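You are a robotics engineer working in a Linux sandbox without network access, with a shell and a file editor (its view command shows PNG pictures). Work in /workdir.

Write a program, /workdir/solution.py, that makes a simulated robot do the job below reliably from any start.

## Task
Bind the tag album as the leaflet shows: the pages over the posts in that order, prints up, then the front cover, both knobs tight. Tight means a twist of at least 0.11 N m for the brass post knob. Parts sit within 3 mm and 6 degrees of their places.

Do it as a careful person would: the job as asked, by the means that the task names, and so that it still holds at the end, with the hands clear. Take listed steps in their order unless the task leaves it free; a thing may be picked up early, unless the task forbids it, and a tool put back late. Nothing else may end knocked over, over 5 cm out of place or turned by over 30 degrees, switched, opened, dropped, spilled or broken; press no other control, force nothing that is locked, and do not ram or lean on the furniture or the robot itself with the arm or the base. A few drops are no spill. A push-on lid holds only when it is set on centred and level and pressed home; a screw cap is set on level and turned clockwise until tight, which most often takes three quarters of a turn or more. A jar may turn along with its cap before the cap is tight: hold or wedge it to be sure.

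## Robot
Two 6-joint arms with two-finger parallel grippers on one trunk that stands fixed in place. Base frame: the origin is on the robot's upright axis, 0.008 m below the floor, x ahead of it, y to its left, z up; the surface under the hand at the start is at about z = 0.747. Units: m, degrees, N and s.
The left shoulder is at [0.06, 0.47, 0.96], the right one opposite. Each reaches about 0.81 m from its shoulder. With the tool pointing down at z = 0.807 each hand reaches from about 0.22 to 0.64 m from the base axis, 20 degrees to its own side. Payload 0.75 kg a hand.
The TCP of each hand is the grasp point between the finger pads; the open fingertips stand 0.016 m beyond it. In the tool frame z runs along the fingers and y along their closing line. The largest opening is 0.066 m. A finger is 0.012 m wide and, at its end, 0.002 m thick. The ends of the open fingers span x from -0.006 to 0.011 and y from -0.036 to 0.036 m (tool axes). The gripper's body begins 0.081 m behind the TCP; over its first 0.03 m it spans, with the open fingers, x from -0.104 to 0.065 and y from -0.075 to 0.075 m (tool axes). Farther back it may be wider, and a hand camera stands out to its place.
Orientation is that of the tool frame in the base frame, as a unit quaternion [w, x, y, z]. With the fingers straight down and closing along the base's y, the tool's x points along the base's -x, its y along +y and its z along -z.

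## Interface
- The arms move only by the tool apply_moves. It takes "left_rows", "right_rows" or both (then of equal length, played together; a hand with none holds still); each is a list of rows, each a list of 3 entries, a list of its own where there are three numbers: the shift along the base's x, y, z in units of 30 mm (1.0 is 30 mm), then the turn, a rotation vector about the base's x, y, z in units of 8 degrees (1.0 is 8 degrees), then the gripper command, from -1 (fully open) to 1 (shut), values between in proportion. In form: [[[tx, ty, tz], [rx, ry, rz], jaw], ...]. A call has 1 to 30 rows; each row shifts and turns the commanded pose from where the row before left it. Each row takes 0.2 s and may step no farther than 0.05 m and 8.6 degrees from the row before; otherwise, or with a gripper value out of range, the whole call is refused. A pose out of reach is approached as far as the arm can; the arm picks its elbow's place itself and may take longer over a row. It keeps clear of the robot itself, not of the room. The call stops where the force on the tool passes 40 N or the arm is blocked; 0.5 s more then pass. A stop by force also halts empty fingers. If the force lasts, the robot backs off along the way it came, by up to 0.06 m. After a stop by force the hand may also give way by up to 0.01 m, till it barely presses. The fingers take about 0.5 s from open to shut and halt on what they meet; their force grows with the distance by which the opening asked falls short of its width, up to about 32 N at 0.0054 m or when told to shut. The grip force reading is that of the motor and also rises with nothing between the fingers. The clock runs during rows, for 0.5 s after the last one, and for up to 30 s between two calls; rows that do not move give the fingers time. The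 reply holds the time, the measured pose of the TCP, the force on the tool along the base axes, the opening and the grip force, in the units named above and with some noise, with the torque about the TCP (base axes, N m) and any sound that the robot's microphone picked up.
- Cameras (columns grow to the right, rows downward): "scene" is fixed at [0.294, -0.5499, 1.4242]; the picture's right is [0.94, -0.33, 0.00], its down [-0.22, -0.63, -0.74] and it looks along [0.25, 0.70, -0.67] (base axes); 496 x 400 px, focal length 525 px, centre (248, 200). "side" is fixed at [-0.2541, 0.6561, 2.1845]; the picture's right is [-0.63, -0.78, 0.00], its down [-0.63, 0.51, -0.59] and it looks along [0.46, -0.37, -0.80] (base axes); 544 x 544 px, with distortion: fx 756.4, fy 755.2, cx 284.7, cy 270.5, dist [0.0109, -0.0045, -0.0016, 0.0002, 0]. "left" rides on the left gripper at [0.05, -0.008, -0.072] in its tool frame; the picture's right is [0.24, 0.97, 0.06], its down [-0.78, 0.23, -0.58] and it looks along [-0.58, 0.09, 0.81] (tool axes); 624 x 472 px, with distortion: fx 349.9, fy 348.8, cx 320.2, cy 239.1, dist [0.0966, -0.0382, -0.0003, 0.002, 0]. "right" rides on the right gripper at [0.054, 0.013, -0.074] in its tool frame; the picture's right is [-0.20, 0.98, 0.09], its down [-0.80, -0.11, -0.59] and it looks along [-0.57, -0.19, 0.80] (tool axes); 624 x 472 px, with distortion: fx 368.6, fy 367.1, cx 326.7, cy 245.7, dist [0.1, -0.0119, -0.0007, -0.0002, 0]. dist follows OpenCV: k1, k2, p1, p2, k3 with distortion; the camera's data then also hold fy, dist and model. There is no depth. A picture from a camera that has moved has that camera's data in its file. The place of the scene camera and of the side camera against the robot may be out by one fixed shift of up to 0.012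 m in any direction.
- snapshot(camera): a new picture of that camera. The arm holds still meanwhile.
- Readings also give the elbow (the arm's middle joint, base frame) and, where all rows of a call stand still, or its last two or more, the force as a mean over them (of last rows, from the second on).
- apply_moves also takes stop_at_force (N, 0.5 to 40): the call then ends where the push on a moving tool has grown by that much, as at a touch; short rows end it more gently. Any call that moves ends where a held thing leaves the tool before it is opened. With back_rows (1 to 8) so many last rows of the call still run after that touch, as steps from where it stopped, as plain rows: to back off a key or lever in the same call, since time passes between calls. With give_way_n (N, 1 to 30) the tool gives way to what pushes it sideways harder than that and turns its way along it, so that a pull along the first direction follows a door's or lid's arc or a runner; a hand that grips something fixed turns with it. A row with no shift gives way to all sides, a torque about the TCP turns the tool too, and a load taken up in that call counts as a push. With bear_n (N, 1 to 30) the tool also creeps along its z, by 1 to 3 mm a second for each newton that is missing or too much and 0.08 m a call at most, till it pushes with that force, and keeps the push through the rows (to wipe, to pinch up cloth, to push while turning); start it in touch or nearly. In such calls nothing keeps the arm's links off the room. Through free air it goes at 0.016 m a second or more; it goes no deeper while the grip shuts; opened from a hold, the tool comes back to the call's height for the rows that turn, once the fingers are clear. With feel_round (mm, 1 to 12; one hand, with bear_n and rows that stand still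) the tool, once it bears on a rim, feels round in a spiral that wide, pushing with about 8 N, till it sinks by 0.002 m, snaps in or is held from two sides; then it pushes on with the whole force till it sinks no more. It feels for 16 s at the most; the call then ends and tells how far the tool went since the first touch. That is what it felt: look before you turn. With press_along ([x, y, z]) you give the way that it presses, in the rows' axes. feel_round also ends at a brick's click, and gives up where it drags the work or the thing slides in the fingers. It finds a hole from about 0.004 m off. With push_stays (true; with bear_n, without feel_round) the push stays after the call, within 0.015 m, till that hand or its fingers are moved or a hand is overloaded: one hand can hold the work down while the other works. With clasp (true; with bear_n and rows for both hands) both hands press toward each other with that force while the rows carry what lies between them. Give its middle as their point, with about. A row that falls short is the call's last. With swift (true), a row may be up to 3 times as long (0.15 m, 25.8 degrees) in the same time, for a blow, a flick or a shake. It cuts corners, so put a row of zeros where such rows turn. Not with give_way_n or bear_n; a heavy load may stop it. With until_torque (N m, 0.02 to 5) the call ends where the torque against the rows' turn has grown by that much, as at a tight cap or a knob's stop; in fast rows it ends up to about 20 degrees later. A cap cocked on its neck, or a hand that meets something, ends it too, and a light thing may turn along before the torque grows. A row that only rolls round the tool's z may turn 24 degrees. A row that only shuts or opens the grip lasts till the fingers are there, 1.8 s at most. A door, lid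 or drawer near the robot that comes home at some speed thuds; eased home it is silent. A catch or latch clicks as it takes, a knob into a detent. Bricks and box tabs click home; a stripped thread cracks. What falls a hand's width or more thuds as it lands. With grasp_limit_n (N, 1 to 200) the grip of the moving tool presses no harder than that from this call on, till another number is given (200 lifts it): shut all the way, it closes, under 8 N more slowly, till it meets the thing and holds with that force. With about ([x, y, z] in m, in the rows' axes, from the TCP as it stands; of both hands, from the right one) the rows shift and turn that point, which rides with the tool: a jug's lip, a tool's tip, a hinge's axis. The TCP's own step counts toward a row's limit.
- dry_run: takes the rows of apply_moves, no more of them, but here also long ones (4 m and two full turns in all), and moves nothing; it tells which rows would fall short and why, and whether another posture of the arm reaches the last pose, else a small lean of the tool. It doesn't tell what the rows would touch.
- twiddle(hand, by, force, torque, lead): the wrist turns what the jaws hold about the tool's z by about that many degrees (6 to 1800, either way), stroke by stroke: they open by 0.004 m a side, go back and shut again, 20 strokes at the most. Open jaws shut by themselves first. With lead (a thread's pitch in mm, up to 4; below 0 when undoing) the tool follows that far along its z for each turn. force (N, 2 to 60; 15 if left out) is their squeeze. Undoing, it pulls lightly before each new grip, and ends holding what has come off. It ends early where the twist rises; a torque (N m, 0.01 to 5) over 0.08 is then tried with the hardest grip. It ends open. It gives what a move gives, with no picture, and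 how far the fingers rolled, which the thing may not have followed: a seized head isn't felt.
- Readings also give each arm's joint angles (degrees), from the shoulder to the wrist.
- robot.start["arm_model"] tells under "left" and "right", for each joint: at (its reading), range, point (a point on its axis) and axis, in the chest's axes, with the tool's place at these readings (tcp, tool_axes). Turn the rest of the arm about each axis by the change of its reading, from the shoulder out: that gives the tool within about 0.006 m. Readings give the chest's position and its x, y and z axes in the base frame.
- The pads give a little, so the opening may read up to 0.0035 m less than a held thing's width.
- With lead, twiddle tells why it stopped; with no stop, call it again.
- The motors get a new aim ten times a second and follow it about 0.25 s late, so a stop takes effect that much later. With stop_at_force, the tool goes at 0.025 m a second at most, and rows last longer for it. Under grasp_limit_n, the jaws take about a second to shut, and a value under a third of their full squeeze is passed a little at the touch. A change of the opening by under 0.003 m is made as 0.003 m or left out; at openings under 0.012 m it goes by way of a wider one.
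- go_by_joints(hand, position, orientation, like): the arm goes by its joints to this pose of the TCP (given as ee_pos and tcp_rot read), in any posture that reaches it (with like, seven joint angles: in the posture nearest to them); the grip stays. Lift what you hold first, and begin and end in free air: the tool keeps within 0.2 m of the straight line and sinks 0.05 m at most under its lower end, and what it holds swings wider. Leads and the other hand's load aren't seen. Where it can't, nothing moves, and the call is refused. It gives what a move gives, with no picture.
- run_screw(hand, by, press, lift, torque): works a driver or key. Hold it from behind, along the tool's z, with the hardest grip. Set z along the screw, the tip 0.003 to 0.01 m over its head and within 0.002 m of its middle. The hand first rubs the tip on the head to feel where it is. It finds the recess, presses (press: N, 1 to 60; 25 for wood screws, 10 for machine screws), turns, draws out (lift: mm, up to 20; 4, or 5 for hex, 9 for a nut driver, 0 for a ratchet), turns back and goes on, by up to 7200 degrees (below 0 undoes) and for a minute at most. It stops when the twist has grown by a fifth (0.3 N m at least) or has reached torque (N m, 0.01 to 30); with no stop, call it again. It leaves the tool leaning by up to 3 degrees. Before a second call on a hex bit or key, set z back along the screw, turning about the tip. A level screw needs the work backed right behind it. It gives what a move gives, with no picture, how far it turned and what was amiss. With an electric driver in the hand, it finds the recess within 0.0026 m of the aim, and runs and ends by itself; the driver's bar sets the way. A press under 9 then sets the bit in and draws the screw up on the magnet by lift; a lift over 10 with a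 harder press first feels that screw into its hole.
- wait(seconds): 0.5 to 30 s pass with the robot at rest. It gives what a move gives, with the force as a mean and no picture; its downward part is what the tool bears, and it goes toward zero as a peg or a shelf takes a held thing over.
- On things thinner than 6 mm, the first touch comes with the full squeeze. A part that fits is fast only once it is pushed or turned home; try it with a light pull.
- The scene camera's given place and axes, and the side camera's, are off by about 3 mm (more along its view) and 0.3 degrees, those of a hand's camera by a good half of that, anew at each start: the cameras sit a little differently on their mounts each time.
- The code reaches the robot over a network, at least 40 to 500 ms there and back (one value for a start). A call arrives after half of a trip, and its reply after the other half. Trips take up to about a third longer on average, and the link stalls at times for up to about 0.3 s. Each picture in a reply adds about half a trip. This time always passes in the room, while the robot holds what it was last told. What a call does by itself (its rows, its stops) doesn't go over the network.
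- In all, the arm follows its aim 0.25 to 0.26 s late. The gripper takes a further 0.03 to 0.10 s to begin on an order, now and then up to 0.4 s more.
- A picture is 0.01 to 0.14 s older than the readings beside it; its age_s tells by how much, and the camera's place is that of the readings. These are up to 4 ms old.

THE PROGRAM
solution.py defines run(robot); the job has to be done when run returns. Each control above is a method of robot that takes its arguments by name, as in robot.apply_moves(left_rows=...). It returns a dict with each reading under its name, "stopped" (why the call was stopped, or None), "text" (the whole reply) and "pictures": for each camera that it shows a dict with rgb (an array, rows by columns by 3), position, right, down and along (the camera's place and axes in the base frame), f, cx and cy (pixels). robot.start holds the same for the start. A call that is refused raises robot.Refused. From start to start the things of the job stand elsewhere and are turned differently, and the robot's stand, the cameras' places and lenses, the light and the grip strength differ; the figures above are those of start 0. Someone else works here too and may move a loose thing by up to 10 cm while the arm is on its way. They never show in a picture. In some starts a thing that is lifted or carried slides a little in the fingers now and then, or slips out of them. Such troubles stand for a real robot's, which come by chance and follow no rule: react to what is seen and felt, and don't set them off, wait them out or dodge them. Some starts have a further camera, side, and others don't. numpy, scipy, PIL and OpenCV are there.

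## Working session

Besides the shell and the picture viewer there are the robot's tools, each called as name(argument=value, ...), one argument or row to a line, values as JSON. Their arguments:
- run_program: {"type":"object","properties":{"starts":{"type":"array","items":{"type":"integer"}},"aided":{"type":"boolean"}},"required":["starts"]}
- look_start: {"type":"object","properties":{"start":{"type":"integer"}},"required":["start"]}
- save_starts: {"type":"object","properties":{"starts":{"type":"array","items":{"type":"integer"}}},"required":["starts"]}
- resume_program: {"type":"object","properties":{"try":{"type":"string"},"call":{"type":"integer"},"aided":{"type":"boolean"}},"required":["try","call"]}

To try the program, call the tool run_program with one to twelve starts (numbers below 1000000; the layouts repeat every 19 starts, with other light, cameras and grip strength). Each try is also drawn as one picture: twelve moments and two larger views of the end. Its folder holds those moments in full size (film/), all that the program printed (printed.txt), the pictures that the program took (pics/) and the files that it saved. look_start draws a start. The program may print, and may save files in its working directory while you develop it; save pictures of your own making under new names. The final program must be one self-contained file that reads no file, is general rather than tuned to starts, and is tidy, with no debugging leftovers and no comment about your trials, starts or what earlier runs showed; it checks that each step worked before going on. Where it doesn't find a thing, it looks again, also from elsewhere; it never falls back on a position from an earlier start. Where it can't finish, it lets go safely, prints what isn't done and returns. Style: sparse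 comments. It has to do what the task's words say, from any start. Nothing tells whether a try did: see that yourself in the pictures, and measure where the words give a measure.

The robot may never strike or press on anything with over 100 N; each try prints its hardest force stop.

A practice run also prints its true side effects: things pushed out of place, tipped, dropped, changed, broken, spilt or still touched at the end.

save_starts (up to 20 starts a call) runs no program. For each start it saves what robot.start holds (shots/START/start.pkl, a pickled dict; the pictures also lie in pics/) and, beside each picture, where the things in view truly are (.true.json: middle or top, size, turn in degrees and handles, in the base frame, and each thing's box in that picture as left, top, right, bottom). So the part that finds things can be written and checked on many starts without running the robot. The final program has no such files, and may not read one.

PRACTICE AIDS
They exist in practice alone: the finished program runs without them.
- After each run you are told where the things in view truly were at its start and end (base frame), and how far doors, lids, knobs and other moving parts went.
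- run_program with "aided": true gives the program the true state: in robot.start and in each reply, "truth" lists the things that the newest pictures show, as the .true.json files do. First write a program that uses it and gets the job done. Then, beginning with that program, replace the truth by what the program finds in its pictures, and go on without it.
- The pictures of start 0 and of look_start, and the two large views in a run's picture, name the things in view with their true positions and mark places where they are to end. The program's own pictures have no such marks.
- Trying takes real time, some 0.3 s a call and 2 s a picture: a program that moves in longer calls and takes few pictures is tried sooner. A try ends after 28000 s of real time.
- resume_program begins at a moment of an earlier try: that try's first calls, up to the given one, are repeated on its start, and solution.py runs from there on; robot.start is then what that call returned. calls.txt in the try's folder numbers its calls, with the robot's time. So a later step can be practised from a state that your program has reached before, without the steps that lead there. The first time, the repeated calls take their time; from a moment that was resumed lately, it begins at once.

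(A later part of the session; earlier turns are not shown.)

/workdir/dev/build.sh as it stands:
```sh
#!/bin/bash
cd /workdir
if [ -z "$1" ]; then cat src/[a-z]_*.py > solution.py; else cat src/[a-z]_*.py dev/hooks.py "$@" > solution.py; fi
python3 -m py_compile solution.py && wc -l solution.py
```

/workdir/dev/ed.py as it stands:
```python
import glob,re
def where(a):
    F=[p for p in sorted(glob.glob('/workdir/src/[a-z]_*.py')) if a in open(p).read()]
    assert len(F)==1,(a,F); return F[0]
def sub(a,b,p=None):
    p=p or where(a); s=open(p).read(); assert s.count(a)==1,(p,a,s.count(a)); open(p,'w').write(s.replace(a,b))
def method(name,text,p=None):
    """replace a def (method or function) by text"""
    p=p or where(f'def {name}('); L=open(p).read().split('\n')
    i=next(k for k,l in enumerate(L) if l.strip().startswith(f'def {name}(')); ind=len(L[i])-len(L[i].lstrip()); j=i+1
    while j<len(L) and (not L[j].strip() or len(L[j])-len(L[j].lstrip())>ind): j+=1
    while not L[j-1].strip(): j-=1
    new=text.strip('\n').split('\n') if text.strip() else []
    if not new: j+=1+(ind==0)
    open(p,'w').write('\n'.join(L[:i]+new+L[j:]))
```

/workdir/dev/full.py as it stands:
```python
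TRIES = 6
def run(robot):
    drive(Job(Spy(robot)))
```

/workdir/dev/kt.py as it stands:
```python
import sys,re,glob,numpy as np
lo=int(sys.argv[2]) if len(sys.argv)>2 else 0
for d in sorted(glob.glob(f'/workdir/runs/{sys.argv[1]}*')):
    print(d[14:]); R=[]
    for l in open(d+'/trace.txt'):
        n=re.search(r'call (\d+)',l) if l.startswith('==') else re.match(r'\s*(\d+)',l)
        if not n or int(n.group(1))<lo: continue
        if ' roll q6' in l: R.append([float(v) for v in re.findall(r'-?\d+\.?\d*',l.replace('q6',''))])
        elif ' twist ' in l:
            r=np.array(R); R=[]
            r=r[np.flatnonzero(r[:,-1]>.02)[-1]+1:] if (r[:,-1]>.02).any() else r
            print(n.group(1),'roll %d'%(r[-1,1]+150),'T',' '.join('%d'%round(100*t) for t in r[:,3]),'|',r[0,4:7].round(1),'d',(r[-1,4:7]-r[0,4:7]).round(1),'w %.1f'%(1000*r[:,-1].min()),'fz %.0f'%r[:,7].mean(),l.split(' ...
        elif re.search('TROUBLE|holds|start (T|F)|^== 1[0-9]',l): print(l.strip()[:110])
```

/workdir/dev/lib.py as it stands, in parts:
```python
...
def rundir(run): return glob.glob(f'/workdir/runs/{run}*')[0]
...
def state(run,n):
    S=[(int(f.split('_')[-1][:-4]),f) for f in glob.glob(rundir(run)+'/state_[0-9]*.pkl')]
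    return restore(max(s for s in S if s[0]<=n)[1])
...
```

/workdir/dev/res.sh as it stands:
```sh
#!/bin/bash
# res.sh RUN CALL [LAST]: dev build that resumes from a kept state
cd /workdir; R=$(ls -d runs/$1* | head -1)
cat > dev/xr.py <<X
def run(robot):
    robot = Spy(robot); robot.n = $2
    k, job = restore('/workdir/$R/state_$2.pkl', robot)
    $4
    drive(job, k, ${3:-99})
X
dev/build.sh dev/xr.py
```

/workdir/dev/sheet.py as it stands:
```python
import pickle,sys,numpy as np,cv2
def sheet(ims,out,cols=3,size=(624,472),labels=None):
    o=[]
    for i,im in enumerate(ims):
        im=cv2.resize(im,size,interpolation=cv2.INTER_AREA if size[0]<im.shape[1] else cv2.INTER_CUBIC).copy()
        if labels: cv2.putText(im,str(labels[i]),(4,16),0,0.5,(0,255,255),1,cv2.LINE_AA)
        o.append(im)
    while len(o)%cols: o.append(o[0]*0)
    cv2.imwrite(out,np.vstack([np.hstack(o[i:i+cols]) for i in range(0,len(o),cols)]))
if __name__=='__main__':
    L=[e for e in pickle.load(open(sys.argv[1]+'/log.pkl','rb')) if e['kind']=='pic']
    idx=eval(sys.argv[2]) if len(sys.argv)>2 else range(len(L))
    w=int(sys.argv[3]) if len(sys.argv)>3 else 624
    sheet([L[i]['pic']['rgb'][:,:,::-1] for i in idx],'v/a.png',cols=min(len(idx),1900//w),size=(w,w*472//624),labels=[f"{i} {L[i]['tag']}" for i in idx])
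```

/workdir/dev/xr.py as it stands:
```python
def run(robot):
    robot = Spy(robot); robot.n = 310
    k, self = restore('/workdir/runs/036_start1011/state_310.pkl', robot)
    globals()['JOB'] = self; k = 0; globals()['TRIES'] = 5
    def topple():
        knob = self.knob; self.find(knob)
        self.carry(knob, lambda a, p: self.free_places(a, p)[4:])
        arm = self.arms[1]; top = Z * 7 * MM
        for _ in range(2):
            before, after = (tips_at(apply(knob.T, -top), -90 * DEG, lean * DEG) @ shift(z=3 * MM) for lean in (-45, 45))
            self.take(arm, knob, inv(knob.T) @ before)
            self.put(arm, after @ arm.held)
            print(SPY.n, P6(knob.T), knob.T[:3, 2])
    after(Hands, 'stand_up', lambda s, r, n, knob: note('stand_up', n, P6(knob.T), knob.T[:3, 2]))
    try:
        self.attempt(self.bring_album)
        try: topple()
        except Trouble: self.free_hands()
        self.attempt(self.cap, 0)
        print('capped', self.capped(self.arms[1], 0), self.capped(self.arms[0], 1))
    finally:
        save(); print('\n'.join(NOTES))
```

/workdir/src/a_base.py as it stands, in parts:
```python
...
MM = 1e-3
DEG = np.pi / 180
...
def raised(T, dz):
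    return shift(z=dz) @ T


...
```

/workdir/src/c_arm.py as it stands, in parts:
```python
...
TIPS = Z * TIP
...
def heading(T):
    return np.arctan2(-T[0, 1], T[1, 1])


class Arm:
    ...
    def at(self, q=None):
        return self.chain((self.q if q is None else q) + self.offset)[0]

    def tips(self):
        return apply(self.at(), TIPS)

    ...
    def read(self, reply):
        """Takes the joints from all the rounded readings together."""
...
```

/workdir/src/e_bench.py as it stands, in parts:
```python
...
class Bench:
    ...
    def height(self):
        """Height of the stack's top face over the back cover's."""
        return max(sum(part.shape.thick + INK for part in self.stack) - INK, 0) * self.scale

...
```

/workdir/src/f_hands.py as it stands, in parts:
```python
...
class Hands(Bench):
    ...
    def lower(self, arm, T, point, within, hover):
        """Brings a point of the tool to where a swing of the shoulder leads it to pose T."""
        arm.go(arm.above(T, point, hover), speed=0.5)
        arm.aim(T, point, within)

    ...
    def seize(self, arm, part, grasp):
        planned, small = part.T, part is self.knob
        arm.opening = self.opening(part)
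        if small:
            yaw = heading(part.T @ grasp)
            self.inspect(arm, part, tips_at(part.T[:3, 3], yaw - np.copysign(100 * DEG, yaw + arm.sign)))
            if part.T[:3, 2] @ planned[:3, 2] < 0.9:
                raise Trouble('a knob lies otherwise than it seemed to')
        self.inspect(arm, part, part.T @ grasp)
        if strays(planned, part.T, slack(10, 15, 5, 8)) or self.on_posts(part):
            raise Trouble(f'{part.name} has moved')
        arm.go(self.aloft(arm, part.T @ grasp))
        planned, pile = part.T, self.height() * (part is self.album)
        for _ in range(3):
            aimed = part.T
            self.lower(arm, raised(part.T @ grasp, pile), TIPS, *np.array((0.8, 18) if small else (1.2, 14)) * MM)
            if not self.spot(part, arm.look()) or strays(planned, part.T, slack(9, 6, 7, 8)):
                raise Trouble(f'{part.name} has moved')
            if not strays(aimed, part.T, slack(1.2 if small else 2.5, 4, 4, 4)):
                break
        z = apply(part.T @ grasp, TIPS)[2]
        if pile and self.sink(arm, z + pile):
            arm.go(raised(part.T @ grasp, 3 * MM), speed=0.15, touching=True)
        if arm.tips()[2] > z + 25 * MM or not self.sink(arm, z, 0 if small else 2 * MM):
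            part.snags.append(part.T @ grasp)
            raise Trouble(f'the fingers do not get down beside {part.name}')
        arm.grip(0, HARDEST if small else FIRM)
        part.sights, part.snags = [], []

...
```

View /workdir/v/a.png

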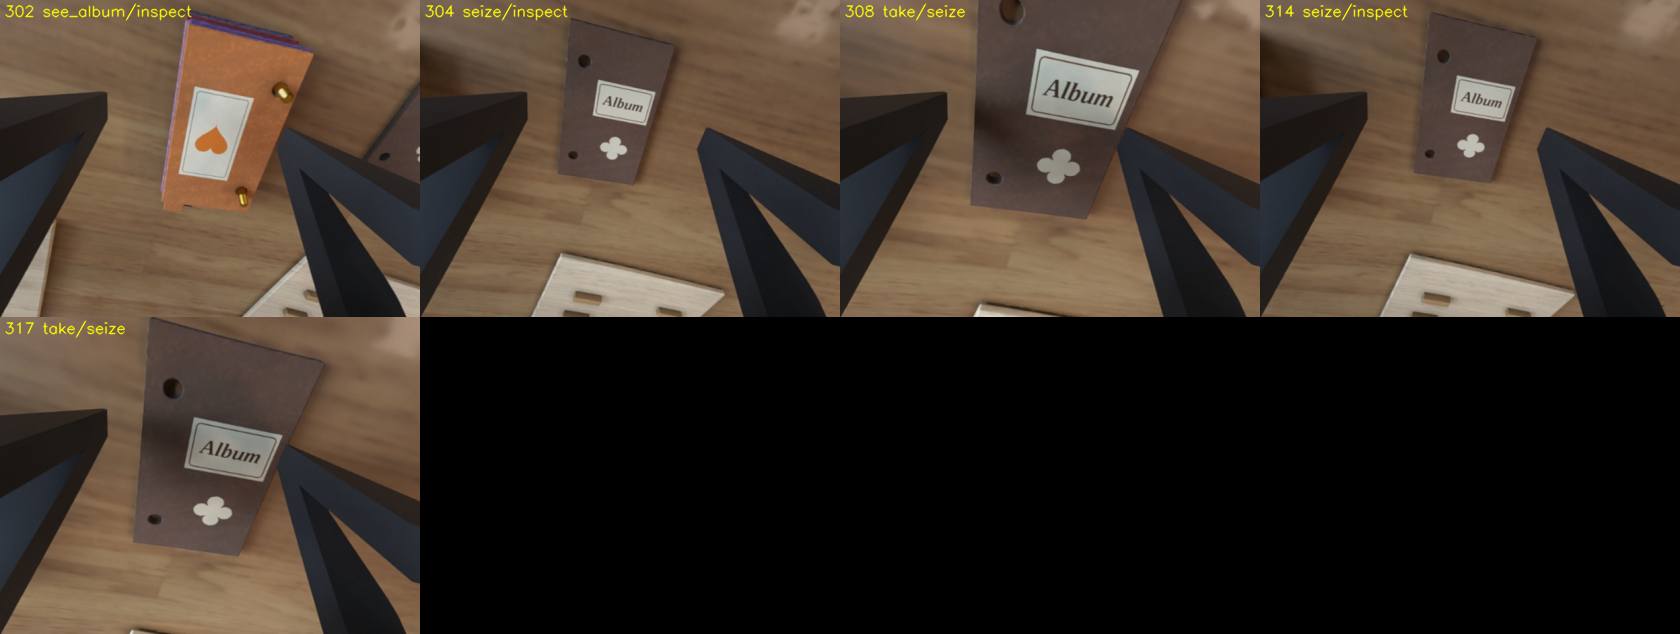

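```bash
cd /workdir && cat > dev/t68.py <<'E'
exec(open('/workdir/dev/lib.py').read())
run,lo,hi,k=sys.argv[1],int(sys.argv[2]),int(sys.argv[3]),int(sys.argv[4])
job=state(run,lo); arm=job.arms[k]; print('table',job.table,'offset',arm.offset/DEG,'mount',arm.mount_error/U)
for e in pickle.load(open(rundir(run)+'/log.pkl','rb')):
    if e['kind']=='apply_moves' and lo<=e['n']<=hi:
        r=e['r']; arm.read(r); T=arm.at()
        print(e['n'],arm.tips()/MM,'head %.1f'%(heading(T)/DEG),'tilt',T[2,:2]/DEG,'w',arm.width,r[arm.side+'_wrist_force'],arm.q/DEG)
E
python3 dev/t68.py 042_start20003 285 332 0; awk '$1>=37 && $1<=99' runs/042_start20003/trace.txt | cut -c1-150 | head -30
```

```text
table 0.7348172688687069 offset [-0.37  0.19  0.09 -1.17 -0.03 -1.9 ] mount [ 0.07  1.12  0.22  0.09 -0.1  -0.04]
286 [637.17 232.   806.85] head -9.4 tilt [-11.89  -0.16] w 0.0659 [-11.5, 4.7, -0.2] [23.71 57.47 42.27 -1.72 68.4  16.56]
287 [640.85 229.06 762.67] head -9.8 tilt [-13.46  -0.34] w 0.0659 [2.0, -0.4, 3.2] [23.88 60.55 45.08 -2.1  60.91 16.9 ]
289 [634.59 231.59 745.13] head -9.8 tilt [-12.09  -0.01] w 0.0659 [-3.5, 1.3, 0.7] [23.89 61.67 46.1  -2.09 60.21 16.88]
290 [634.57 231.6  745.06] head -9.8 tilt [-12.09  -0.01] w 0.0584 [-1.5, 0.4, 1.8] [23.89 61.67 46.1  -2.09 60.21 16.88]
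291 [631.23 233.46 802.25] head -9.9 tilt [-11.61   0.21] w 0.0584 [-0.8, -0.1, -3.8] [23.88 56.14 45.74 -2.   66.61 16.39]
292 [314.95 150.06 806.44] head -180.0 tilt [-11.93  -0.07] w 0.0584 [2.6, -2.4, -2.8] [  47.25   28.54   97.33   10.96   62.51 -136.4 ]
294 [327.33 134.78 768.5 ] head 179.8 tilt [-7.96  3.97] w 0.0584 [1.6, -0.2, 1.4] [  47.52   32.55   98.59   12.06   51.69 -138.51]
295 [323.06 139.59 755.75] head 179.7 tilt [-8.97  2.92] w 0.0584 [-0.6, 0.0, 1.3] [  47.5    34.07   98.97   12.13   51.28 -138.79]
296 [318.31 144.26 740.54] head 179.7 tilt [-10.25   1.61] w 0.0584 [-0.6, 1.3, 2.0] [  47.51   36.17   98.93   12.22   51.07 -138.9 ]
297 [317.06 145.91 736.59] head 179.7 tilt [-10.61   1.29] w 0.0584 [-3.3, 2.1, 14.4] [  47.46   36.69   98.98   12.29   50.99 -138.97]
298 [317.07 145.9  736.65] head 179.7 tilt [-10.61   1.3 ] w 0.0584 [0.5, -2.0, 6.7] [  47.46   36.68   98.98   12.29   50.99 -138.97]
299 [316.93 145.05 736.93] head 179.8 tilt [-10.58   1.43] w 0.0655 [1.0, -3.5, 2.2] [  47.51   36.66   98.96   12.41   50.92 -138.98]
300 [317.11 146.79 806.37] head 179.8 tilt [-10.42   1.19] w 0.0659 [-0.6, -0.1, -3.5] [  47.48   27.93   98.19   10.87   60.29 -136.62]
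301 [289.77 -18.54 806.9 ] head 1.7 tilt [-0.05 -0.12] w 0.0659 [-3.6, 7.3, 1.5] [65.17 45.92 63.76  1.23 69.96 68.39]
303 [254.   146.25 809.77] head -0.0 tilt [ 0.04 -0.15] w 0.0659 [1.2, -5.4, -1.7] [ 59.37  18.58 112.78   1.38  48.3   60.7 ]
305 [282.89 148.26 806.  ] head -0.5 tilt [0.04 0.12] w 0.0659 [-3.3, 4.0, 1.1] [ 55.67  21.18 109.31   1.19  49.4   56.64]
306 [285.65 137.43 743.88] head -0.3 tilt [-1.03 -1.45] w 0.0659 [1.6, 0.4, 1.8] [ 56.22  30.02 109.69   1.19  38.29  57.41]
307 [285.72 141.19 743.54] head -1.0 tilt [-1.09 -0.53] w 0.0659 [-0.4, -0.3, -1.4] [ 56.21  30.01 109.78   0.31  38.91  57.41]
309 [284.74 141.96 739.74] head -1.2 tilt [-0.82 -0.35] w 0.0659 [1.1, 0.7, 13.4] [ 56.2   30.56 109.78   0.48  38.67  57.08]
310 [284.79 142.   739.64] head -1.2 tilt [-0.81 -0.35] w 0.0659 [-1.8, 1.4, 16.7] [ 56.19  30.58 109.78   0.51  38.66  57.  ]
311 [284.79 142.08 739.61] head -1.3 tilt [-0.74 -0.37] w 0.0659 [0.2, -1.3, 19.3] [ 56.14  30.58 109.78   0.62  38.68  56.78]
312 [284.97 143.05 807.02] head -1.4 tilt [-0.8  -0.55] w 0.0659 [0.1, 0.5, -3.4] [ 56.01  21.28 108.89   0.8   48.69  56.32]
313 [258.48 138.37 806.93] head -0.3 tilt [0.15 0.11] w 0.0659 [2.7, -4.8, -2.8] [ 59.42  20.38 110.44   1.33  49.12  60.53]
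315 [263.74 147.94 806.41] head 0.1 tilt [-0.15 -0.23] w 0.0659 [1.9, -5.2, -1.2] [ 58.05  19.44 112.19   1.23  47.86  59.59]
316 [265.9  142.04 746.89] head 0.5 tilt [-1.02 -1.74] w 0.0659 [0.9, 0.2, 1.9] [ 58.22  27.7  113.51   1.32  36.53  60.1 ]
318 [264.45 144.76 740.38] head 0.5 tilt [-0.64 -1.  ] w 0.0659 [0.1, -1.5, 17.7] [ 58.22  28.68 113.5    1.21  36.4   60.2 ]
319 [264.46 144.8  740.36] head 0.5 tilt [-0.61 -0.92] w 0.0659 [-2.0, 2.7, 19.6] [ 58.22  28.71 113.43   1.19  36.52  60.2 ]
320 [264.41 144.81 740.22] head 0.4 tilt [-0.54 -0.93] w 0.0659 [-1.6, 3.7, 24.5] [ 58.19  28.74 113.41   1.3   36.54  59.99]
321 [263.23 143.09 807.59] head 0.4 tilt [-0.47 -0.83] w 0.0659 [-1.5, 0.2, -4.4] [ 58.48  19.48 111.83   1.28  47.51  60.31]
322 [307.74 160.31 807.03] head -179.7 tilt [-0.07  0.04] w 0.0659 [-3.4, 3.4, 0.6] [  51.67   21.73  108.1     1.24   49.9  -126.57]
324 [298.24 151.31 807.05] head -179.7 tilt [0.  0.1] w 0.0659 [-1.8, 3.2, 1.0] [  53.57   21.86  107.87    1.21   49.9  -124.66]
325 [300.4  143.95 745.58] head -179.8 tilt [1.09 1.38] w 0.0659 [0.9, -0.1, 2.1] [  54.01   30.16  108.88    1.02   38.91 -124.19]
326 [301.49 144.33 745.32] head -179.8 tilt [1.38 1.32] w 0.0659 [0.8, -1.2, -1.2] [  54.     30.19  108.92    0.59   38.73 -123.89]
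328 [300.15 147.27 739.51] head -180.0 tilt [1.23 0.42] w 0.0657 [-0.7, 0.2, 12.4] [  54.12   31.    108.94   -0.07   38.71 -123.38]
329 [300.21 147.04 739.4 ] head 180.0 tilt [1.33 0.41] w 0.0659 [-3.0, 3.3, 19.0] [  54.18   31.03  108.93   -0.21   38.65 -123.3 ]
330 [300.35 147.   739.37] head 180.0 tilt [1.44 0.37] w 0.0659 [-2.3, 2.2, 19.1] [  54.23   31.03  108.93   -0.39   38.62 -123.1 ]
331 [301.46 147.64 807.9 ] head 180.0 tilt [1.62 0.4 ] w 0.0659 [0.3, 0.4, -3.5] [  54.11   21.82  107.76   -0.28   48.87 -123.48]
332 [250.23 152.67 808.62] head -12.7 tilt [-0.11 -0.17] w 0.0659 [3.3, -5.4, -2.1] [ 59.4   17.62 114.69   1.28  47.27  48.08]
37 blyeregrpipuor
   39 spot left the back cover [478.31  23.03 740.29] yaw -165.8 tilt 0.0 []
   42 aim calls 1 [-1.04 -0.27  0.33]
   43 spot left the back cover [477.87  23.28 740.15] yaw -165.7 tilt 0.0 []
   44 swing miss 2.0 z 734.9 True
   48 in_hand True 0.0584 [-32.13   0.04  13.39] up [-1.55  0.6 ] [310.88  -1.58 810.86] yaw -90.0 tilt 1.3 []
   50 swing miss -1.2 z 757.8 True
   51 swing miss 0.0 z 744.8 True
   52 swing miss 4.5 z 735.1 True
   56 spot right the blue page [ 612.42 -180.73  754.48] yaw -95.9 tilt 0.0 []
   59 aim calls 1 [-0.15 -0.54 -0.05]
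   60 spot right the blue page [ 612.45 -181.04  754.33] yaw -96.0 tilt 0.0 []
   61 swing miss 3.2 z 751.3 True
   65 in_hand True 0.0565 [-33.67  -0.91  14.72] up [-5.77  0.61] [ 277.61 -150.35  813.07] yaw 88.9 tilt 1.2 []
   67 swing miss -2.1 z 751.1 True
   68 swing miss -2.3 z 738.5 True
   69 swing miss 6.0 z 734.4 True
   74 spot right the back cover [311.08  -0.14 738.63] yaw -90.0 tilt 0.0 []
   76 spot right the blue page [ 282.37 -147.57  738.55] yaw 90.1 tilt 0.0 []
   78 aim calls 0 [0.   0.94 0.08]
   79 spot right the blue page [ 282.31 -147.58  738.64] yaw 90.1 tilt 0.0 []
   80 swing miss 1.6 z 734.1 True
   85 in_hand True 0.0563 [-0.51 -0.31 10.5 ] up [ 0.61 -0.52] [311.49 -29.42 802.45] yaw -89.6 tilt 0.8 []
   87 in_hand True 0.0563 [-0.5  -0.36 10.55] up [ 0.65 -0.61] [347.1  -32.13 801.26] yaw -90.1 tilt 0.1 []
   87 posts calls 5 [311.2   -0.22 738.7 ] yaw -89.4 tilt 0.0 (array([28, 18]), 0.75) []
   89 aim calls 1 [0.04 0.42 0.15]
   90 swing miss 0.6 z 790.0
   92 aim calls 2 [ 0.65 -0.16 -0.06]
   93 swing miss 0.3 z 779.3 True
   94 in_hand True 0.0563 [-0.56 -0.35 10.62] up [ 0.66 -0.57] [309.97  -1.89 783.81] yaw -89.3 tilt 1.1 []
```

```bash
cd /workdir && python3 - <<'E'
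exec(open('/workdir/dev/ed.py').read())
sub('''        planned, pile = part.T, self.height() * (part is self.album)
''','''        planned, pile = part.T, self.height() * (part is self.album)
        entry, within, hover = (0, 0.8 * MM, 18 * MM) if small else (pile + part.shape.thick - MM, MM, 12 * MM)
''')
sub('''self.lower(arm, raised(part.T @ grasp, pile), TIPS, *np.array((0.8, 18) if small else (1.2, 14)) * MM)''','''self.lower(arm, raised(part.T @ grasp, entry), TIPS, within, hover)''')
E
python3 dev/kt.py 042_start20001 | grep -v " roll 30[01] T" ; python3 dev/kt.py 042_start20008 | grep -v " roll 30[01] T";  python3 dev/kt.py 042_start20016 | grep -v " roll 30[01] T"; awk '$1>=536 && $1<=560' runs/042_start20006/trace.txt | cut -c1-150
```

```text
042_start20001
== 10 screwing the first knob on call 300 clock 542.5
516 roll 113 T -1 -2 5 6 12 14 | [272.1  30.7 793.6] d [ 0.5 -0.7 -0.7] w 15.9 fz 3 0.099
528 roll 161 T 14 14 9 8 7 17 18 7 15 13 5 6 | [272.6  29.9 793. ] d [-0.2 -0.9 -0.3] w 15.9 fz 4 0.155
546 roll 27 T 11 10 6 8 14 21 20 | [272.4  30.6 793. ] d [ 0.   0.2 -0.3] w 15.9 fz 2 0.185
== 11 screwing the second knob on call 552 clock 902.8
755 roll 113 T 1 1 1 5 17 18 | [263.2 -33.3 793.6] d [-0.   0.1 -0.4] w 15.9 fz 1 0.142
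766 roll 157 T 22 16 12 11 11 6 11 13 21 17 22 | [263.2 -33.4 793.2] d [-0.5 -1.1 -0.5] w 15.9 fz 2 0.168
785 roll 39 T 20 15 8 11 8 4 12 18 13 17 | [263.8 -32.4 795.6] d [ 2.  -0.5 -0.3] w 15.9 fz 2 0.146
== 12 clearing the hands call 791 clock 1240.8
042_start20008
== 10 screwing the first knob on call 276 clock 403.7
472 roll 304 T -1 2 3 2 0 2 5 3 2 0 3 -3 0 9 8 | [274.   37.6 781. ] d [-0.6 -0.  -0.5] w 15.5 fz 2 0.071
496 roll 48 T 5 7 4 -1 -1 4 3 -1 -1 5 5 7 | [273.9  37.1 782. ] d [-0.2 -0.1 -0.3] w 15.5 fz 3 0.041
551 roll 179 T -1 2 2 5 7 5 6 16 14 | [273.4  36.4 783.2] d [ 0.5  1.6 -0.7] w 15.5 fz 4 0.139
563 roll 227 T 14 11 11 8 7 6 12 17 17 16 9 14 | [274.1  38.  782.5] d [ 0.  -0.4 -0.3] w 15.5 fz 2 0.151
582 roll 47 T 17 14 17 11 10 7 13 16 17 14 14 13 | [273.8  38.1 780.9] d [1.4 0.4 0. ] w 15.5 fz 1 0.145
== 11 screwing the second knob on call 588 clock 767.6
839 roll 201 T 3 4 0 1 4 1 1 4 13 11 | [270.3 -26.4 782.1] d [-0.1  0.1 -0.5] w 15.5 fz 5 0.103
851 roll 249 T 17 20 18 15 9 8 5 7 8 16 16 15 | [270.3 -26.3 781.6] d [ 0.8 -0.6 -0.3] w 15.5 fz 2 0.162
873 roll 47 T 13 17 10 14 7 8 6 15 18 18 12 12 | [270.  -26.3 781.5] d [ 0.7 -0.3 -0.1] w 15.5 fz 1 0.154
== 12 clearing the hands call 879 clock 1109.3
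042_start20016
== 10 screwing the first knob on call 278 clock 468.5
477 roll 114 T 0 2 7 5 8 9 | [273.8  33.9 790.8] d [-0.5  0.7 -0.3] w 15.4 fz 3 0.062
489 roll 162 T 6 7 7 5 7 2 6 4 8 8 8 6 | [273.4  34.6 790.5] d [ 0.7  0.3 -0.2] w 15.4 fz 3 0.059
551 roll 69 T 7 6 9 13 | [274.   35.5 790.1] d [ 0.2 -0.3 -0.1] w 15.7 fz 1 0.073
563 roll 117 T 12 9 11 9 11 10 12 13 14 14 13 15 | [274.2  35.  790. ] d [-0.5 -0.4 -0.1] w 15.7 fz 1 0.121
575 roll 7 T 27 23 | [273.6  34.5 790.7] d [ 0.1  0.1 -0. ] w 15.7 fz 3 0.231
== 11 screwing the second knob on call 581 clock 882.4
810 roll 227 T 5 4 2 0 3 2 4 -1 12 7 25 24 | [269.4 -29.4 792.6] d [-0.1 -0.  -0.3] w 15.7 fz 2 0.219
812 roll 235 T 24 20 | [269.1 -29.3 791.9] d [-0.1 -0.1 -0. ] w 15.7 fz 2 0.189
== 12 clearing the hands call 818 clock 1196.8
   536 spot left the back cover [286.51   4.07 739.04] yaw -1.9 tilt 0.0 []
   538 spot right a knob False []
   540 spot right a knob False []
   542 spot right a knob [ 643.12 -212.74  748.7 ] yaw 0.0 tilt 0.0 []
   544 spot right a knob [ 636.77 -211.22  757.57] yaw 0.0 tilt 0.0 []
   546 spot right a knob [ 636.56 -211.77  757.61] yaw 0.0 tilt 0.0 []
   548 aim calls 0 [ 0.27 -0.38  0.07]
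   549 spot right a knob [ 636.22 -211.51  757.33] yaw 0.0 tilt 0.0 []
   550 swing miss 4.2 z 751.4 True
   551 swing miss 6.9 z 751.5 True
   552 swing miss 9.2 z 751.4 True
552 TROUBLE the fingers do not get down beside a knob ['carry', 'take', 'seize']
   555 spot left the back cover [286.67   4.06 739.16] yaw -1.9 tilt 0.0 []
   557 spot right a knob [ 636.98 -210.94  757.43] yaw 0.0 tilt 0.0 []
   559 spot right a knob [ 636.52 -211.58  757.35] yaw 0.0 tilt 0.0 []
```

```bash
cd /workdir && dev/res.sh 042_start20003 283 9 "globals()['TRIES']=3"
```

```text
1943 solution.py
```

resume_program(
  try="042_start20003",
  call=283,
)

```text
start 20003: the program ran to its end; ended at 578 s after 47 calls; force stops 0; side effects: none; picture: runs/043_start20003/film.png
truly, at the start (base frame, m): album back cover middle [0.474, 0.016, 0.761], turned -167.0 degrees; blue album page middle [0.609, -0.188, 0.755], turned -97.0 degrees; yellow album page middle [0.526, 0.25, 0.753], turned -63.0 degrees; red album page middle [0.51, 0.15, 0.753], turned 86.0 degrees; green album page middle [0.483, -0.167, 0.755], turned 79.0 degrees; pink album page middle [0.637, 0.123, 0.753], turned 73.0 degrees; purple album page middle [0.595, -0.287, 0.755], turned -90.0 degrees; orange album page middle [0.464, -0.262, 0.755], turned -110.0 degrees; album front cover middle [0.667, 0.217, 0.754], turned -100.0 degrees; brass post knob middle [0.539, -0.368, 0.751], turned 176.0 degrees; brass post knob middle [0.459, -0.334, 0.751], turned -110.0 degrees; page board middle [0.582, 0.183, 0.743], turned -102.0 degrees; cover board middle [0.531, -0.258, 0.744], turned -99.0 degrees
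truly, at the end (base frame, m): album back cover middle [0.304, -0.003, 0.761], turned -89.0 degrees; blue album page middle [0.307, -0.003, 0.743], turned -89.0 degrees; yellow album page middle [0.308, -0.002, 0.748], turned -89.0 degrees; red album page middle [0.307, -0.004, 0.752], turned -89.0 degrees; green album page middle [0.309, -0.002, 0.757], turned -89.0 degrees; pink album page middle [0.309, -0.004, 0.762], turned -89.0 degrees; purple album page middle [0.308, -0.002, 0.766], turned -90.0 degrees; orange album page middle [0.309, -0.002, 0.771], turned -89.0 degrees; album front cover middle [0.304, -0.002, 0.776], turned -89.0 degrees; brass post knob middle [0.539, -0.368, 0.751], turned 176.0 degrees; brass post knob middle [0.459, -0.334, 0.751], turned -110.0 degrees; cover board middle [0.531, -0.258, 0.744], turned -99.0 degrees; page board middle [0.582, 0.184, 0.743], turned -102.0 degrees; yellow t-shirt middle [0.292, -0.697, 0.763], its own corners (two of the hem, then the upper outer ends) [[0.353, -0.721, 0.737], [0.332, -0.632, 0.737], [0.305, -0.602, 0.736], [0.328, -0.783, 0.736]], the middle of its top edge [0.195, -0.667, 0.737], 20% lying open
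330 DONE
```

```bash
cd /workdir && dev/build.sh dev/full.py
```

```text
1941 solution.py
```

run_program(
  starts=[30101,30102,30103,30104,30105,30106,30107,30108],
)

```text
start 30101: the program ran to its end; ended at 1173 s after 845 calls; force stops 0; side effects: none; picture: runs/044_start30101/film.png
truly, at the start (base frame, m): album back cover middle [0.522, 0.002, 0.773], turned -117.0 degrees; blue album page middle [0.463, -0.147, 0.766], turned 118.0 degrees; yellow album page middle [0.681, 0.25, 0.764], turned -99.0 degrees; red album page middle [0.596, -0.143, 0.766], turned 101.0 degrees; green album page middle [0.591, -0.24, 0.766], turned 99.0 degrees; pink album page middle [0.664, 0.152, 0.764], turned -84.0 degrees; purple album page middle [0.54, 0.259, 0.764], turned -99.0 degrees; orange album page middle [0.52, 0.163, 0.764], turned 106.0 degrees; album front cover middle [0.45, -0.243, 0.767], turned -95.0 degrees; brass post knob middle [0.558, -0.33, 0.763], turned 30.0 degrees; brass post knob middle [0.492, -0.303, 0.763], turned 113.0 degrees; cover board middle [0.522, -0.229, 0.756], turned -91.0 degrees; page board middle [0.597, 0.205, 0.754], turned -96.0 degrees
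truly, at the end (base frame, m): album back cover middle [0.284, -0.004, 0.773], turned -2.0 degrees; blue album page middle [0.285, 0.0, 0.755], turned -2.0 degrees; yellow album page middle [0.284, 0.0, 0.759], turned -2.0 degrees; red album page middle [0.284, -0.001, 0.764], turned -2.0 degrees; green album page middle [0.285, 0.0, 0.769], turned -2.0 degrees; pink album page middle [0.285, 0.0, 0.774], turned -2.0 degrees; purple album page middle [0.284, 0.001, 0.778], turned -2.0 degrees; orange album page middle [0.285, 0.0, 0.783], turned -2.0 degrees; album front cover middle [0.284, -0.004, 0.788], turned -2.0 degrees; brass post knob middle [0.266, 0.029, 0.798], turned -101.0 degrees; brass post knob middle [0.263, -0.036, 0.798], turned -21.0 degrees; cover board middle [0.522, -0.229, 0.756], turned -91.0 degrees; page board middle [0.597, 0.205, 0.754], turned -96.0 degrees; yellow t-shirt middle [0.294, -0.679, 0.775], its own corners (two of the hem, then the upper outer ends) [[0.354, -0.705, 0.749], [0.336, -0.615, 0.749], [0.309, -0.584, 0.748], [0.328, -0.766, 0.748]], the middle of its top edge [0.197, -0.647, 0.749], 20% lying open
32 s 1.049
37 blyeregrpipuor
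154 TROUBLE the right arm was stopped: stopped in row 7 (right hand): the held thi ['go', 'follow', 'play']
157 TROUBLE the red page is not in the hand ['free_hands', 'put', 'in_hand']
170 TROUBLE the red page has moved ['fetch', 'take', 'seize']
179 TROUBLE the red page is not where it was ['take', 'seize', 'inspect']
389 TROUBLE a knob has moved ['fetch', 'take', 'seize']
473 twist 0.099 l 12 steps 33.3
489 twist 0.082 l 12 steps 33.2
505 twist 0.051 l 12 steps 32.8
616 twist 0.182 l 4 steps 33.1
837 twist 0.225 r 4 steps 32.9
845 DONE

start 30102: the program ran to its end; ended at 1216 s after 817 calls; force stops 0; side effects: none; picture: runs/044_start30102/film.png
truly, at the start (base frame, m): album back cover middle [0.492, -0.025, 0.769], turned -92.0 degrees; blue album page middle [0.607, 0.174, 0.763], turned -105.0 degrees; yellow album page middle [0.459, 0.262, 0.763], turned -68.0 degrees; red album page middle [0.477, -0.226, 0.763], turned -114.0 degrees; green album page middle [0.481, -0.114, 0.763], turned 100.0 degrees; pink album page middle [0.473, 0.151, 0.763], turned -98.0 degrees; purple album page middle [0.615, -0.115, 0.763], turned 101.0 degrees; orange album page middle [0.615, -0.222, 0.763], turned 59.0 degrees; album front cover middle [0.591, 0.281, 0.763], turned -65.0 degrees; brass post knob middle [0.602, -0.315, 0.76], turned -149.0 degrees; brass post knob middle [0.492, -0.313, 0.76], turned -162.0 degrees; page board middle [0.532, 0.215, 0.752], turned -81.0 degrees; cover board middle [0.544, -0.205, 0.753], turned -90.0 degrees
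truly, at the end (base frame, m): album back cover middle [0.284, -0.001, 0.769], turned -1.0 degrees; blue album page middle [0.285, 0.003, 0.751], turned -1.0 degrees; yellow album page middle [0.285, 0.003, 0.756], turned -1.0 degrees; red album page middle [0.284, 0.002, 0.76], turned -1.0 degrees; green album page middle [0.285, 0.002, 0.765], turned -1.0 degrees; pink album page middle [0.285, 0.003, 0.769], turned -1.0 degrees; purple album page middle [0.284, 0.003, 0.774], turned -1.0 degrees; orange album page middle [0.284, 0.003, 0.778], turned -1.0 degrees; album front cover middle [0.284, -0.001, 0.783], turned -1.0 degrees; brass post knob middle [0.265, -0.032, 0.792], turned 89.0 degrees; brass post knob middle [0.267, 0.03, 0.792], turned 85.0 degrees; page board middle [0.532, 0.215, 0.752], turned -81.0 degrees; cover board middle [0.544, -0.205, 0.753], turned -90.0 degrees; yellow t-shirt middle [0.393, -0.692, 0.772], its own corners (two of the hem, then the upper outer ends) [[0.457, -0.706, 0.746], [0.423, -0.62, 0.746], [0.391, -0.595, 0.745], [0.443, -0.771, 0.745]], the middle of its top edge [0.293, -0.677, 0.746], 20% lying open
33 s 1.000
44 blyeregrpipuor
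366 TROUBLE a knob has moved ['fetch', 'take', 'seize']
373 TROUBLE a knob has moved ['fetch', 'take', 'seize']
457 twist 0.044 l 12 steps 28.9
585 twist 0.171 l 2 steps 28.8
809 twist 0.183 r 2 steps 29.0
817 DONE

start 30103: the program ran to its end; ended at 1012 s after 749 calls; force stops 0; side effects: none; picture: runs/044_start30103/film.png
truly, at the start (base frame, m): album back cover middle [0.483, 0.078, 0.758], turned 24.0 degrees; blue album page middle [0.595, 0.252, 0.75], turned -83.0 degrees; yellow album page middle [0.464, 0.24, 0.75], turned -91.0 degrees; red album page middle [0.584, 0.352, 0.75], turned 101.0 degrees; green album page middle [0.444, -0.152, 0.75], turned -69.0 degrees; pink album page middle [0.448, 0.348, 0.75], turned -58.0 degrees; purple album page middle [0.594, -0.169, 0.75], turned 71.0 degrees; orange album page middle [0.465, -0.045, 0.75], turned 68.0 degrees; album front cover middle [0.609, -0.062, 0.75], turned -94.0 degrees; brass post knob middle [0.552, -0.262, 0.747], turned -125.0 degrees; brass post knob middle [0.433, -0.245, 0.747], turned 88.0 degrees; cover board middle [0.521, -0.143, 0.74], turned -97.0 degrees; page board middle [0.517, 0.299, 0.74], turned -85.0 degrees
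truly, at the end (base frame, m): album back cover middle [0.29, 0.001, 0.758], turned -4.0 degrees; blue album page middle [0.29, 0.005, 0.74], turned -4.0 degrees; yellow album page middle [0.29, 0.005, 0.744], turned -4.0 degrees; red album page middle [0.29, 0.006, 0.749], turned -5.0 degrees; green album page middle [0.29, 0.004, 0.753], turned -5.0 degrees; pink album page middle [0.29, 0.005, 0.758], turned -5.0 degrees; purple album page middle [0.29, 0.005, 0.763], turned -4.0 degrees; orange album page middle [0.29, 0.005, 0.767], turned -4.0 degrees; album front cover middle [0.289, 0.001, 0.772], turned -4.0 degrees; brass post knob middle [0.273, 0.035, 0.782], turned -93.0 degrees; brass post knob middle [0.269, -0.029, 0.782], turned 110.0 degrees; page board middle [0.517, 0.299, 0.74], turned -85.0 degrees; cover board middle [0.521, -0.143, 0.74], turned -97.0 degrees; yellow t-shirt middle [0.343, -0.619, 0.76], its own corners (two of the hem, then the upper outer ends) [[0.406, -0.637, 0.734], [0.377, -0.55, 0.734], [0.346, -0.523, 0.733], [0.388, -0.701, 0.733]], the middle of its top edge [0.243, -0.599, 0.734], 20% lying open
33 s 1.028
38 blyeregrpipuor
309 TROUBLE a knob has moved ['fetch', 'take', 'seize']
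518 twist 0.191 l 8 steps 33.0
741 twist 0.184 r 8 steps 33.2
749 DONE

start 30104: the program ran to its end; ended at 989 s after 777 calls; force stops 0; side effects: none; picture: runs/044_start30104/film.png
truly, at the start (base frame, m): album back cover middle [0.526, 0.023, 0.762], turned 21.0 degrees; blue album page middle [0.509, -0.226, 0.756], turned 121.0 degrees; yellow album page middle [0.477, -0.129, 0.756], turned 114.0 degrees; red album page middle [0.648, -0.192, 0.756], turned -85.0 degrees; green album page middle [0.616, 0.304, 0.757], turned 114.0 degrees; pink album page middle [0.628, 0.212, 0.757], turned -82.0 degrees; purple album page middle [0.624, -0.087, 0.756], turned -74.0 degrees; orange album page middle [0.475, 0.283, 0.757], turned -81.0 degrees; album front cover middle [0.488, 0.186, 0.757], turned -93.0 degrees; brass post knob middle [0.62, -0.278, 0.753], turned -54.0 degrees; brass post knob middle [0.52, -0.294, 0.753], turned -142.0 degrees; cover board middle [0.572, -0.192, 0.747], turned -75.0 degrees; page board middle [0.549, 0.249, 0.747], turned -80.0 degrees
truly, at the end (base frame, m): album back cover middle [0.293, 0.002, 0.762], turned -1.0 degrees; blue album page middle [0.293, 0.006, 0.746], turned -1.0 degrees; yellow album page middle [0.293, 0.006, 0.75], turned -1.0 degrees; red album page middle [0.293, 0.006, 0.754], turned -1.0 degrees; green album page middle [0.292, 0.006, 0.758], turned -1.0 degrees; pink album page middle [0.292, 0.006, 0.763], turned 0.0 degrees; purple album page middle [0.293, 0.005, 0.767], turned -1.0 degrees; orange album page middle [0.293, 0.006, 0.771], turned -1.0 degrees; album front cover middle [0.292, 0.002, 0.775], turned -1.0 degrees; brass post knob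 middle [0.275, -0.026, 0.784], turned 46.0 degrees; brass post knob middle [0.276, 0.032, 0.784], turned -71.0 degrees; page board middle [0.549, 0.249, 0.747], turned -80.0 degrees; cover board middle [0.572, -0.192, 0.747], turned -75.0 degrees; yellow t-shirt middle [0.42, -0.667, 0.767], its own corners (two of the hem, then the upper outer ends) [[0.484, -0.682, 0.741], [0.45, -0.596, 0.741], [0.418, -0.571, 0.74], [0.469, -0.747, 0.74]], the middle of its top edge [0.319, -0.652, 0.741], 20% lying open
33 s 0.936
38 blyeregrpipuor
503 twist 0.098 l 12 steps 25.8
527 twist 0.093 l 12 steps 25.7
539 twist 0.181 l 8 steps 26.0
769 twist 0.175 r 10 steps 26.3
777 DONE

start 30105: the program ran to its end; ended at 294 s after 198 calls; force stops 0; side effects: none; picture: runs/044_start30105/film.png
truly, at the start (base frame, m): album back cover middle [0.509, 0.129, 0.77], turned -103.0 degrees; blue album page middle [0.44, 0.246, 0.764], turned -110.0 degrees; yellow album page middle [0.595, -0.088, 0.764], turned -77.0 degrees; red album page middle [0.588, 0.229, 0.764], turned 94.0 degrees; green album page middle [0.602, -0.19, 0.764], turned 115.0 degrees; pink album page middle [0.451, 0.336, 0.764], turned 84.0 degrees; purple album page middle [0.594, 0.335, 0.764], turned -96.0 degrees; orange album page middle [0.461, -0.091, 0.764], turned 91.0 degrees; album front cover middle [0.464, -0.2, 0.764], turned -106.0 degrees; brass post knob middle [0.607, -0.26, 0.761], turned -91.0 degrees; brass post knob middle [0.466, -0.275, 0.761], turned 106.0 degrees; cover board middle [0.533, -0.179, 0.754], turned -87.0 degrees; page board middle [0.514, 0.287, 0.754], turned -95.0 degrees
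truly, at the end (base frame, m): album back cover middle [0.311, 0.005, 0.77], turned -91.0 degrees; blue album page middle [0.316, 0.004, 0.753], turned -91.0 degrees; yellow album page middle [0.307, -0.028, 0.756], turned -99.0 degrees; red album page middle [0.588, 0.229, 0.764], turned 94.0 degrees; green album page middle [0.602, -0.19, 0.764], turned 115.0 degrees; pink album page middle [0.451, 0.336, 0.764], turned 84.0 degrees; purple album page middle [0.594, 0.335, 0.764], turned -96.0 degrees; orange album page middle [0.461, -0.091, 0.764], turned 91.0 degrees; album front cover middle [0.464, -0.2, 0.764], turned -106.0 degrees; brass post knob middle [0.607, -0.26, 0.761], turned -91.0 degrees; brass post knob middle [0.466, -0.275, 0.761], turned 106.0 degrees; page board middle [0.514, 0.287, 0.754], turned -95.0 degrees; cover board middle [0.533, -0.179, 0.754], turned -87.0 degrees
32 s 0.991
37 blyeregrpipuor
137 TROUBLE the right arm was stopped: stopped in row 24 (right hand): the held th ['go', 'follow', 'play']
139 TROUBLE the yellow page is not in the hand ['free_hands', 'put', 'in_hand']
156 TROUBLE the back cover is not where it was ['fetch', 'see_album', 'inspect']
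170 TROUBLE the back cover is not where it was ['fetch', 'see_album', 'inspect']
184 TROUBLE the back cover is not where it was ['fetch', 'see_album', 'inspect']
198 TROUBLE the back cover is not where it was ['fetch', 'see_album', 'inspect']
198 GAVE UP the back cover is not where it was

start 30106: the program ran to its end; ended at 1019 s after 743 calls; force stops 0; side effects: none; picture: runs/044_start30106/film.png
truly, at the start (base frame, m): album back cover middle [0.506, 0.014, 0.769], turned -92.0 degrees; blue album page middle [0.579, 0.164, 0.762], turned -101.0 degrees; yellow album page middle [0.599, 0.263, 0.762], turned 56.0 degrees; red album page middle [0.46, 0.298, 0.762], turned 91.0 degrees; green album page middle [0.626, -0.183, 0.761], turned -101.0 degrees; pink album page middle [0.608, -0.093, 0.761], turned 68.0 degrees; purple album page middle [0.47, -0.117, 0.761], turned -97.0 degrees; orange album page middle [0.431, 0.2, 0.762], turned 104.0 degrees; album front cover middle [0.474, -0.206, 0.761], turned 102.0 degrees; brass post knob middle [0.589, -0.262, 0.758], turned -148.0 degrees; brass post knob middle [0.509, -0.263, 0.758], turned -148.0 degrees; cover board middle [0.549, -0.182, 0.75], turned -82.0 degrees; page board middle [0.515, 0.234, 0.751], turned -105.0 degrees
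truly, at the end (base frame, m): album back cover middle [0.285, 0.004, 0.769], turned -2.0 degrees; blue album page middle [0.285, 0.008, 0.75], turned -2.0 degrees; yellow album page middle [0.284, 0.008, 0.755], turned -2.0 degrees; red album page middle [0.285, 0.009, 0.76], turned -2.0 degrees; green album page middle [0.285, 0.009, 0.765], turned -2.0 degrees; pink album page middle [0.284, 0.009, 0.769], turned -2.0 degrees; purple album page middle [0.284, 0.009, 0.774], turned -2.0 degrees; orange album page middle [0.284, 0.008, 0.779], turned -2.0 degrees; album front cover middle [0.284, 0.004, 0.784], turned -3.0 degrees; brass post knob middle [0.266, 0.038, 0.794], turned 74.0 degrees; brass post knob middle [0.264, -0.029, 0.794], turned 66.0 degrees; page board middle [0.515, 0.234, 0.751], turned -105.0 degrees; cover board middle [0.549, -0.183, 0.75], turned -82.0 degrees; yellow t-shirt middle [0.397, -0.671, 0.77], its own corners (two of the hem, then the upper outer ends) [[0.461, -0.685, 0.744], [0.426, -0.599, 0.744], [0.394, -0.575, 0.743], [0.446, -0.75, 0.743]], the middle of its top edge [0.296, -0.656, 0.744], 20% lying open
33 s 1.071
38 blyeregrpipuor
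328 TROUBLE a knob has moved ['fetch', 'take', 'seize']
531 twist 0.178 l 2 steps 32.7
735 twist 0.231 r 2 steps 33.1
743 DONE

start 30107: the program ran to its end; ended at 1143 s after 767 calls; force stops 0; side effects: none; picture: runs/044_start30107/film.png
truly, at the start (base frame, m): album back cover middle [0.535, 0.045, 0.77], turned -94.0 degrees; blue album page middle [0.46, 0.279, 0.764], turned 83.0 degrees; yellow album page middle [0.604, 0.304, 0.764], turned 99.0 degrees; red album page middle [0.501, -0.119, 0.765], turned 68.0 degrees; green album page middle [0.493, -0.209, 0.765], turned -126.0 degrees; pink album page middle [0.484, 0.18, 0.764], turned 101.0 degrees; purple album page middle [0.615, -0.231, 0.765], turned -112.0 degrees; orange album page middle [0.634, -0.126, 0.765], turned -84.0 degrees; album front cover middle [0.62, 0.211, 0.764], turned -88.0 degrees; brass post knob middle [0.573, -0.292, 0.761], turned 162.0 degrees; brass post knob middle [0.491, -0.3, 0.761], turned -121.0 degrees; cover board middle [0.555, -0.205, 0.754], turned -97.0 degrees; page board middle [0.54, 0.241, 0.754], turned -80.0 degrees
truly, at the end (base frame, m): album back cover middle [0.286, -0.005, 0.77], turned -3.0 degrees; blue album page middle [0.287, -0.001, 0.753], turned -3.0 degrees; yellow album page middle [0.286, -0.002, 0.757], turned -4.0 degrees; red album page middle [0.286, -0.001, 0.762], turned -3.0 degrees; green album page middle [0.286, -0.001, 0.766], turned -3.0 degrees; pink album page middle [0.287, -0.001, 0.77], turned -4.0 degrees; purple album page middle [0.287, -0.003, 0.775], turned -4.0 degrees; orange album page middle [0.286, -0.002, 0.779], turned -4.0 degrees; album front cover middle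 [0.287, -0.005, 0.784], turned -4.0 degrees; brass post knob middle [0.27, 0.026, 0.793], turned -23.0 degrees; brass post knob middle [0.267, -0.034, 0.793], turned 50.0 degrees; page board middle [0.54, 0.241, 0.754], turned -80.0 degrees; cover board middle [0.555, -0.205, 0.754], turned -97.0 degrees; yellow t-shirt middle [0.409, -0.678, 0.774], its own corners (two of the hem, then the upper outer ends) [[0.473, -0.692, 0.748], [0.439, -0.606, 0.748], [0.407, -0.581, 0.747], [0.458, -0.757, 0.747]], the middle of its top edge [0.308, -0.663, 0.748], 20% lying open
33 s 0.972
38 blyeregrpipuor
95 TROUBLE the left arm was stopped: stopped in row 19 (left hand): the held thin ['go', 'follow', 'play']
97 TROUBLE the yellow page is not in the hand ['free_hands', 'put', 'in_hand']
142 TROUBLE the right arm was stopped: stopped in row 14 (right hand): the held th ['go', 'follow', 'play']
556 twist 0.204 l 3 steps 33.5
759 twist 0.171 r 9 steps 32.5
767 DONE

start 30108: the program ran to its end; ended at 987 s after 700 calls; force stops 0; side effects: none; picture: runs/044_start30108/film.png
truly, at the start (base frame, m): album back cover middle [0.547, -0.043, 0.758], turned -130.0 degrees; blue album page middle [0.481, -0.345, 0.754], turned -94.0 degrees; yellow album page middle [0.492, 0.194, 0.752], turned 68.0 degrees; red album page middle [0.641, 0.179, 0.752], turned 69.0 degrees; green album page middle [0.48, 0.099, 0.752], turned -91.0 degrees; pink album page middle [0.63, 0.083, 0.752], turned 79.0 degrees; purple album page middle [0.628, -0.238, 0.754], turned 67.0 degrees; orange album page middle [0.629, -0.345, 0.754], turned 78.0 degrees; album front cover middle [0.484, -0.247, 0.754], turned -74.0 degrees; brass post knob middle [0.613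, -0.438, 0.75], turned -23.0 degrees; brass post knob middle [0.526, -0.401, 0.75], turned 128.0 degrees; cover board middle [0.552, -0.329, 0.743], turned -89.0 degrees; page board middle [0.556, 0.137, 0.743], turned -96.0 degrees
truly, at the end (base frame, m): album back cover middle [0.279, 0.002, 0.758], turned -1.0 degrees; blue album page middle [0.279, 0.006, 0.742], turned -1.0 degrees; yellow album page middle [0.279, 0.005, 0.746], turned -1.0 degrees; red album page middle [0.279, 0.006, 0.75], turned -1.0 degrees; green album page middle [0.279, 0.005, 0.754], turned -1.0 degrees; pink album page middle [0.279, 0.006, 0.759], turned -1.0 degrees; purple album page middle [0.279, 0.006, 0.763], turned -1.0 degrees; orange album page middle [0.278, 0.005, 0.767], turned -1.0 degrees; album front cover middle [0.278, 0.002, 0.771], turned -1.0 degrees; brass post knob middle [0.262, -0.026, 0.78], turned 149.0 degrees; brass post knob middle [0.262, 0.031, 0.78], turned -55.0 degrees; cover board middle [0.551, -0.329, 0.743], turned -89.0 degrees; page board middle [0.556, 0.137, 0.743], turned -96.0 degrees
32 s 0.925
36 blyeregrpipuor
491 twist 0.103 l 4 steps 28.0
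501 twist 0.143 l 6 steps 27.9
513 twist 0.179 l 5 steps 28.3
692 twist 0.179 r 3 steps 27.4
700 DONE
```

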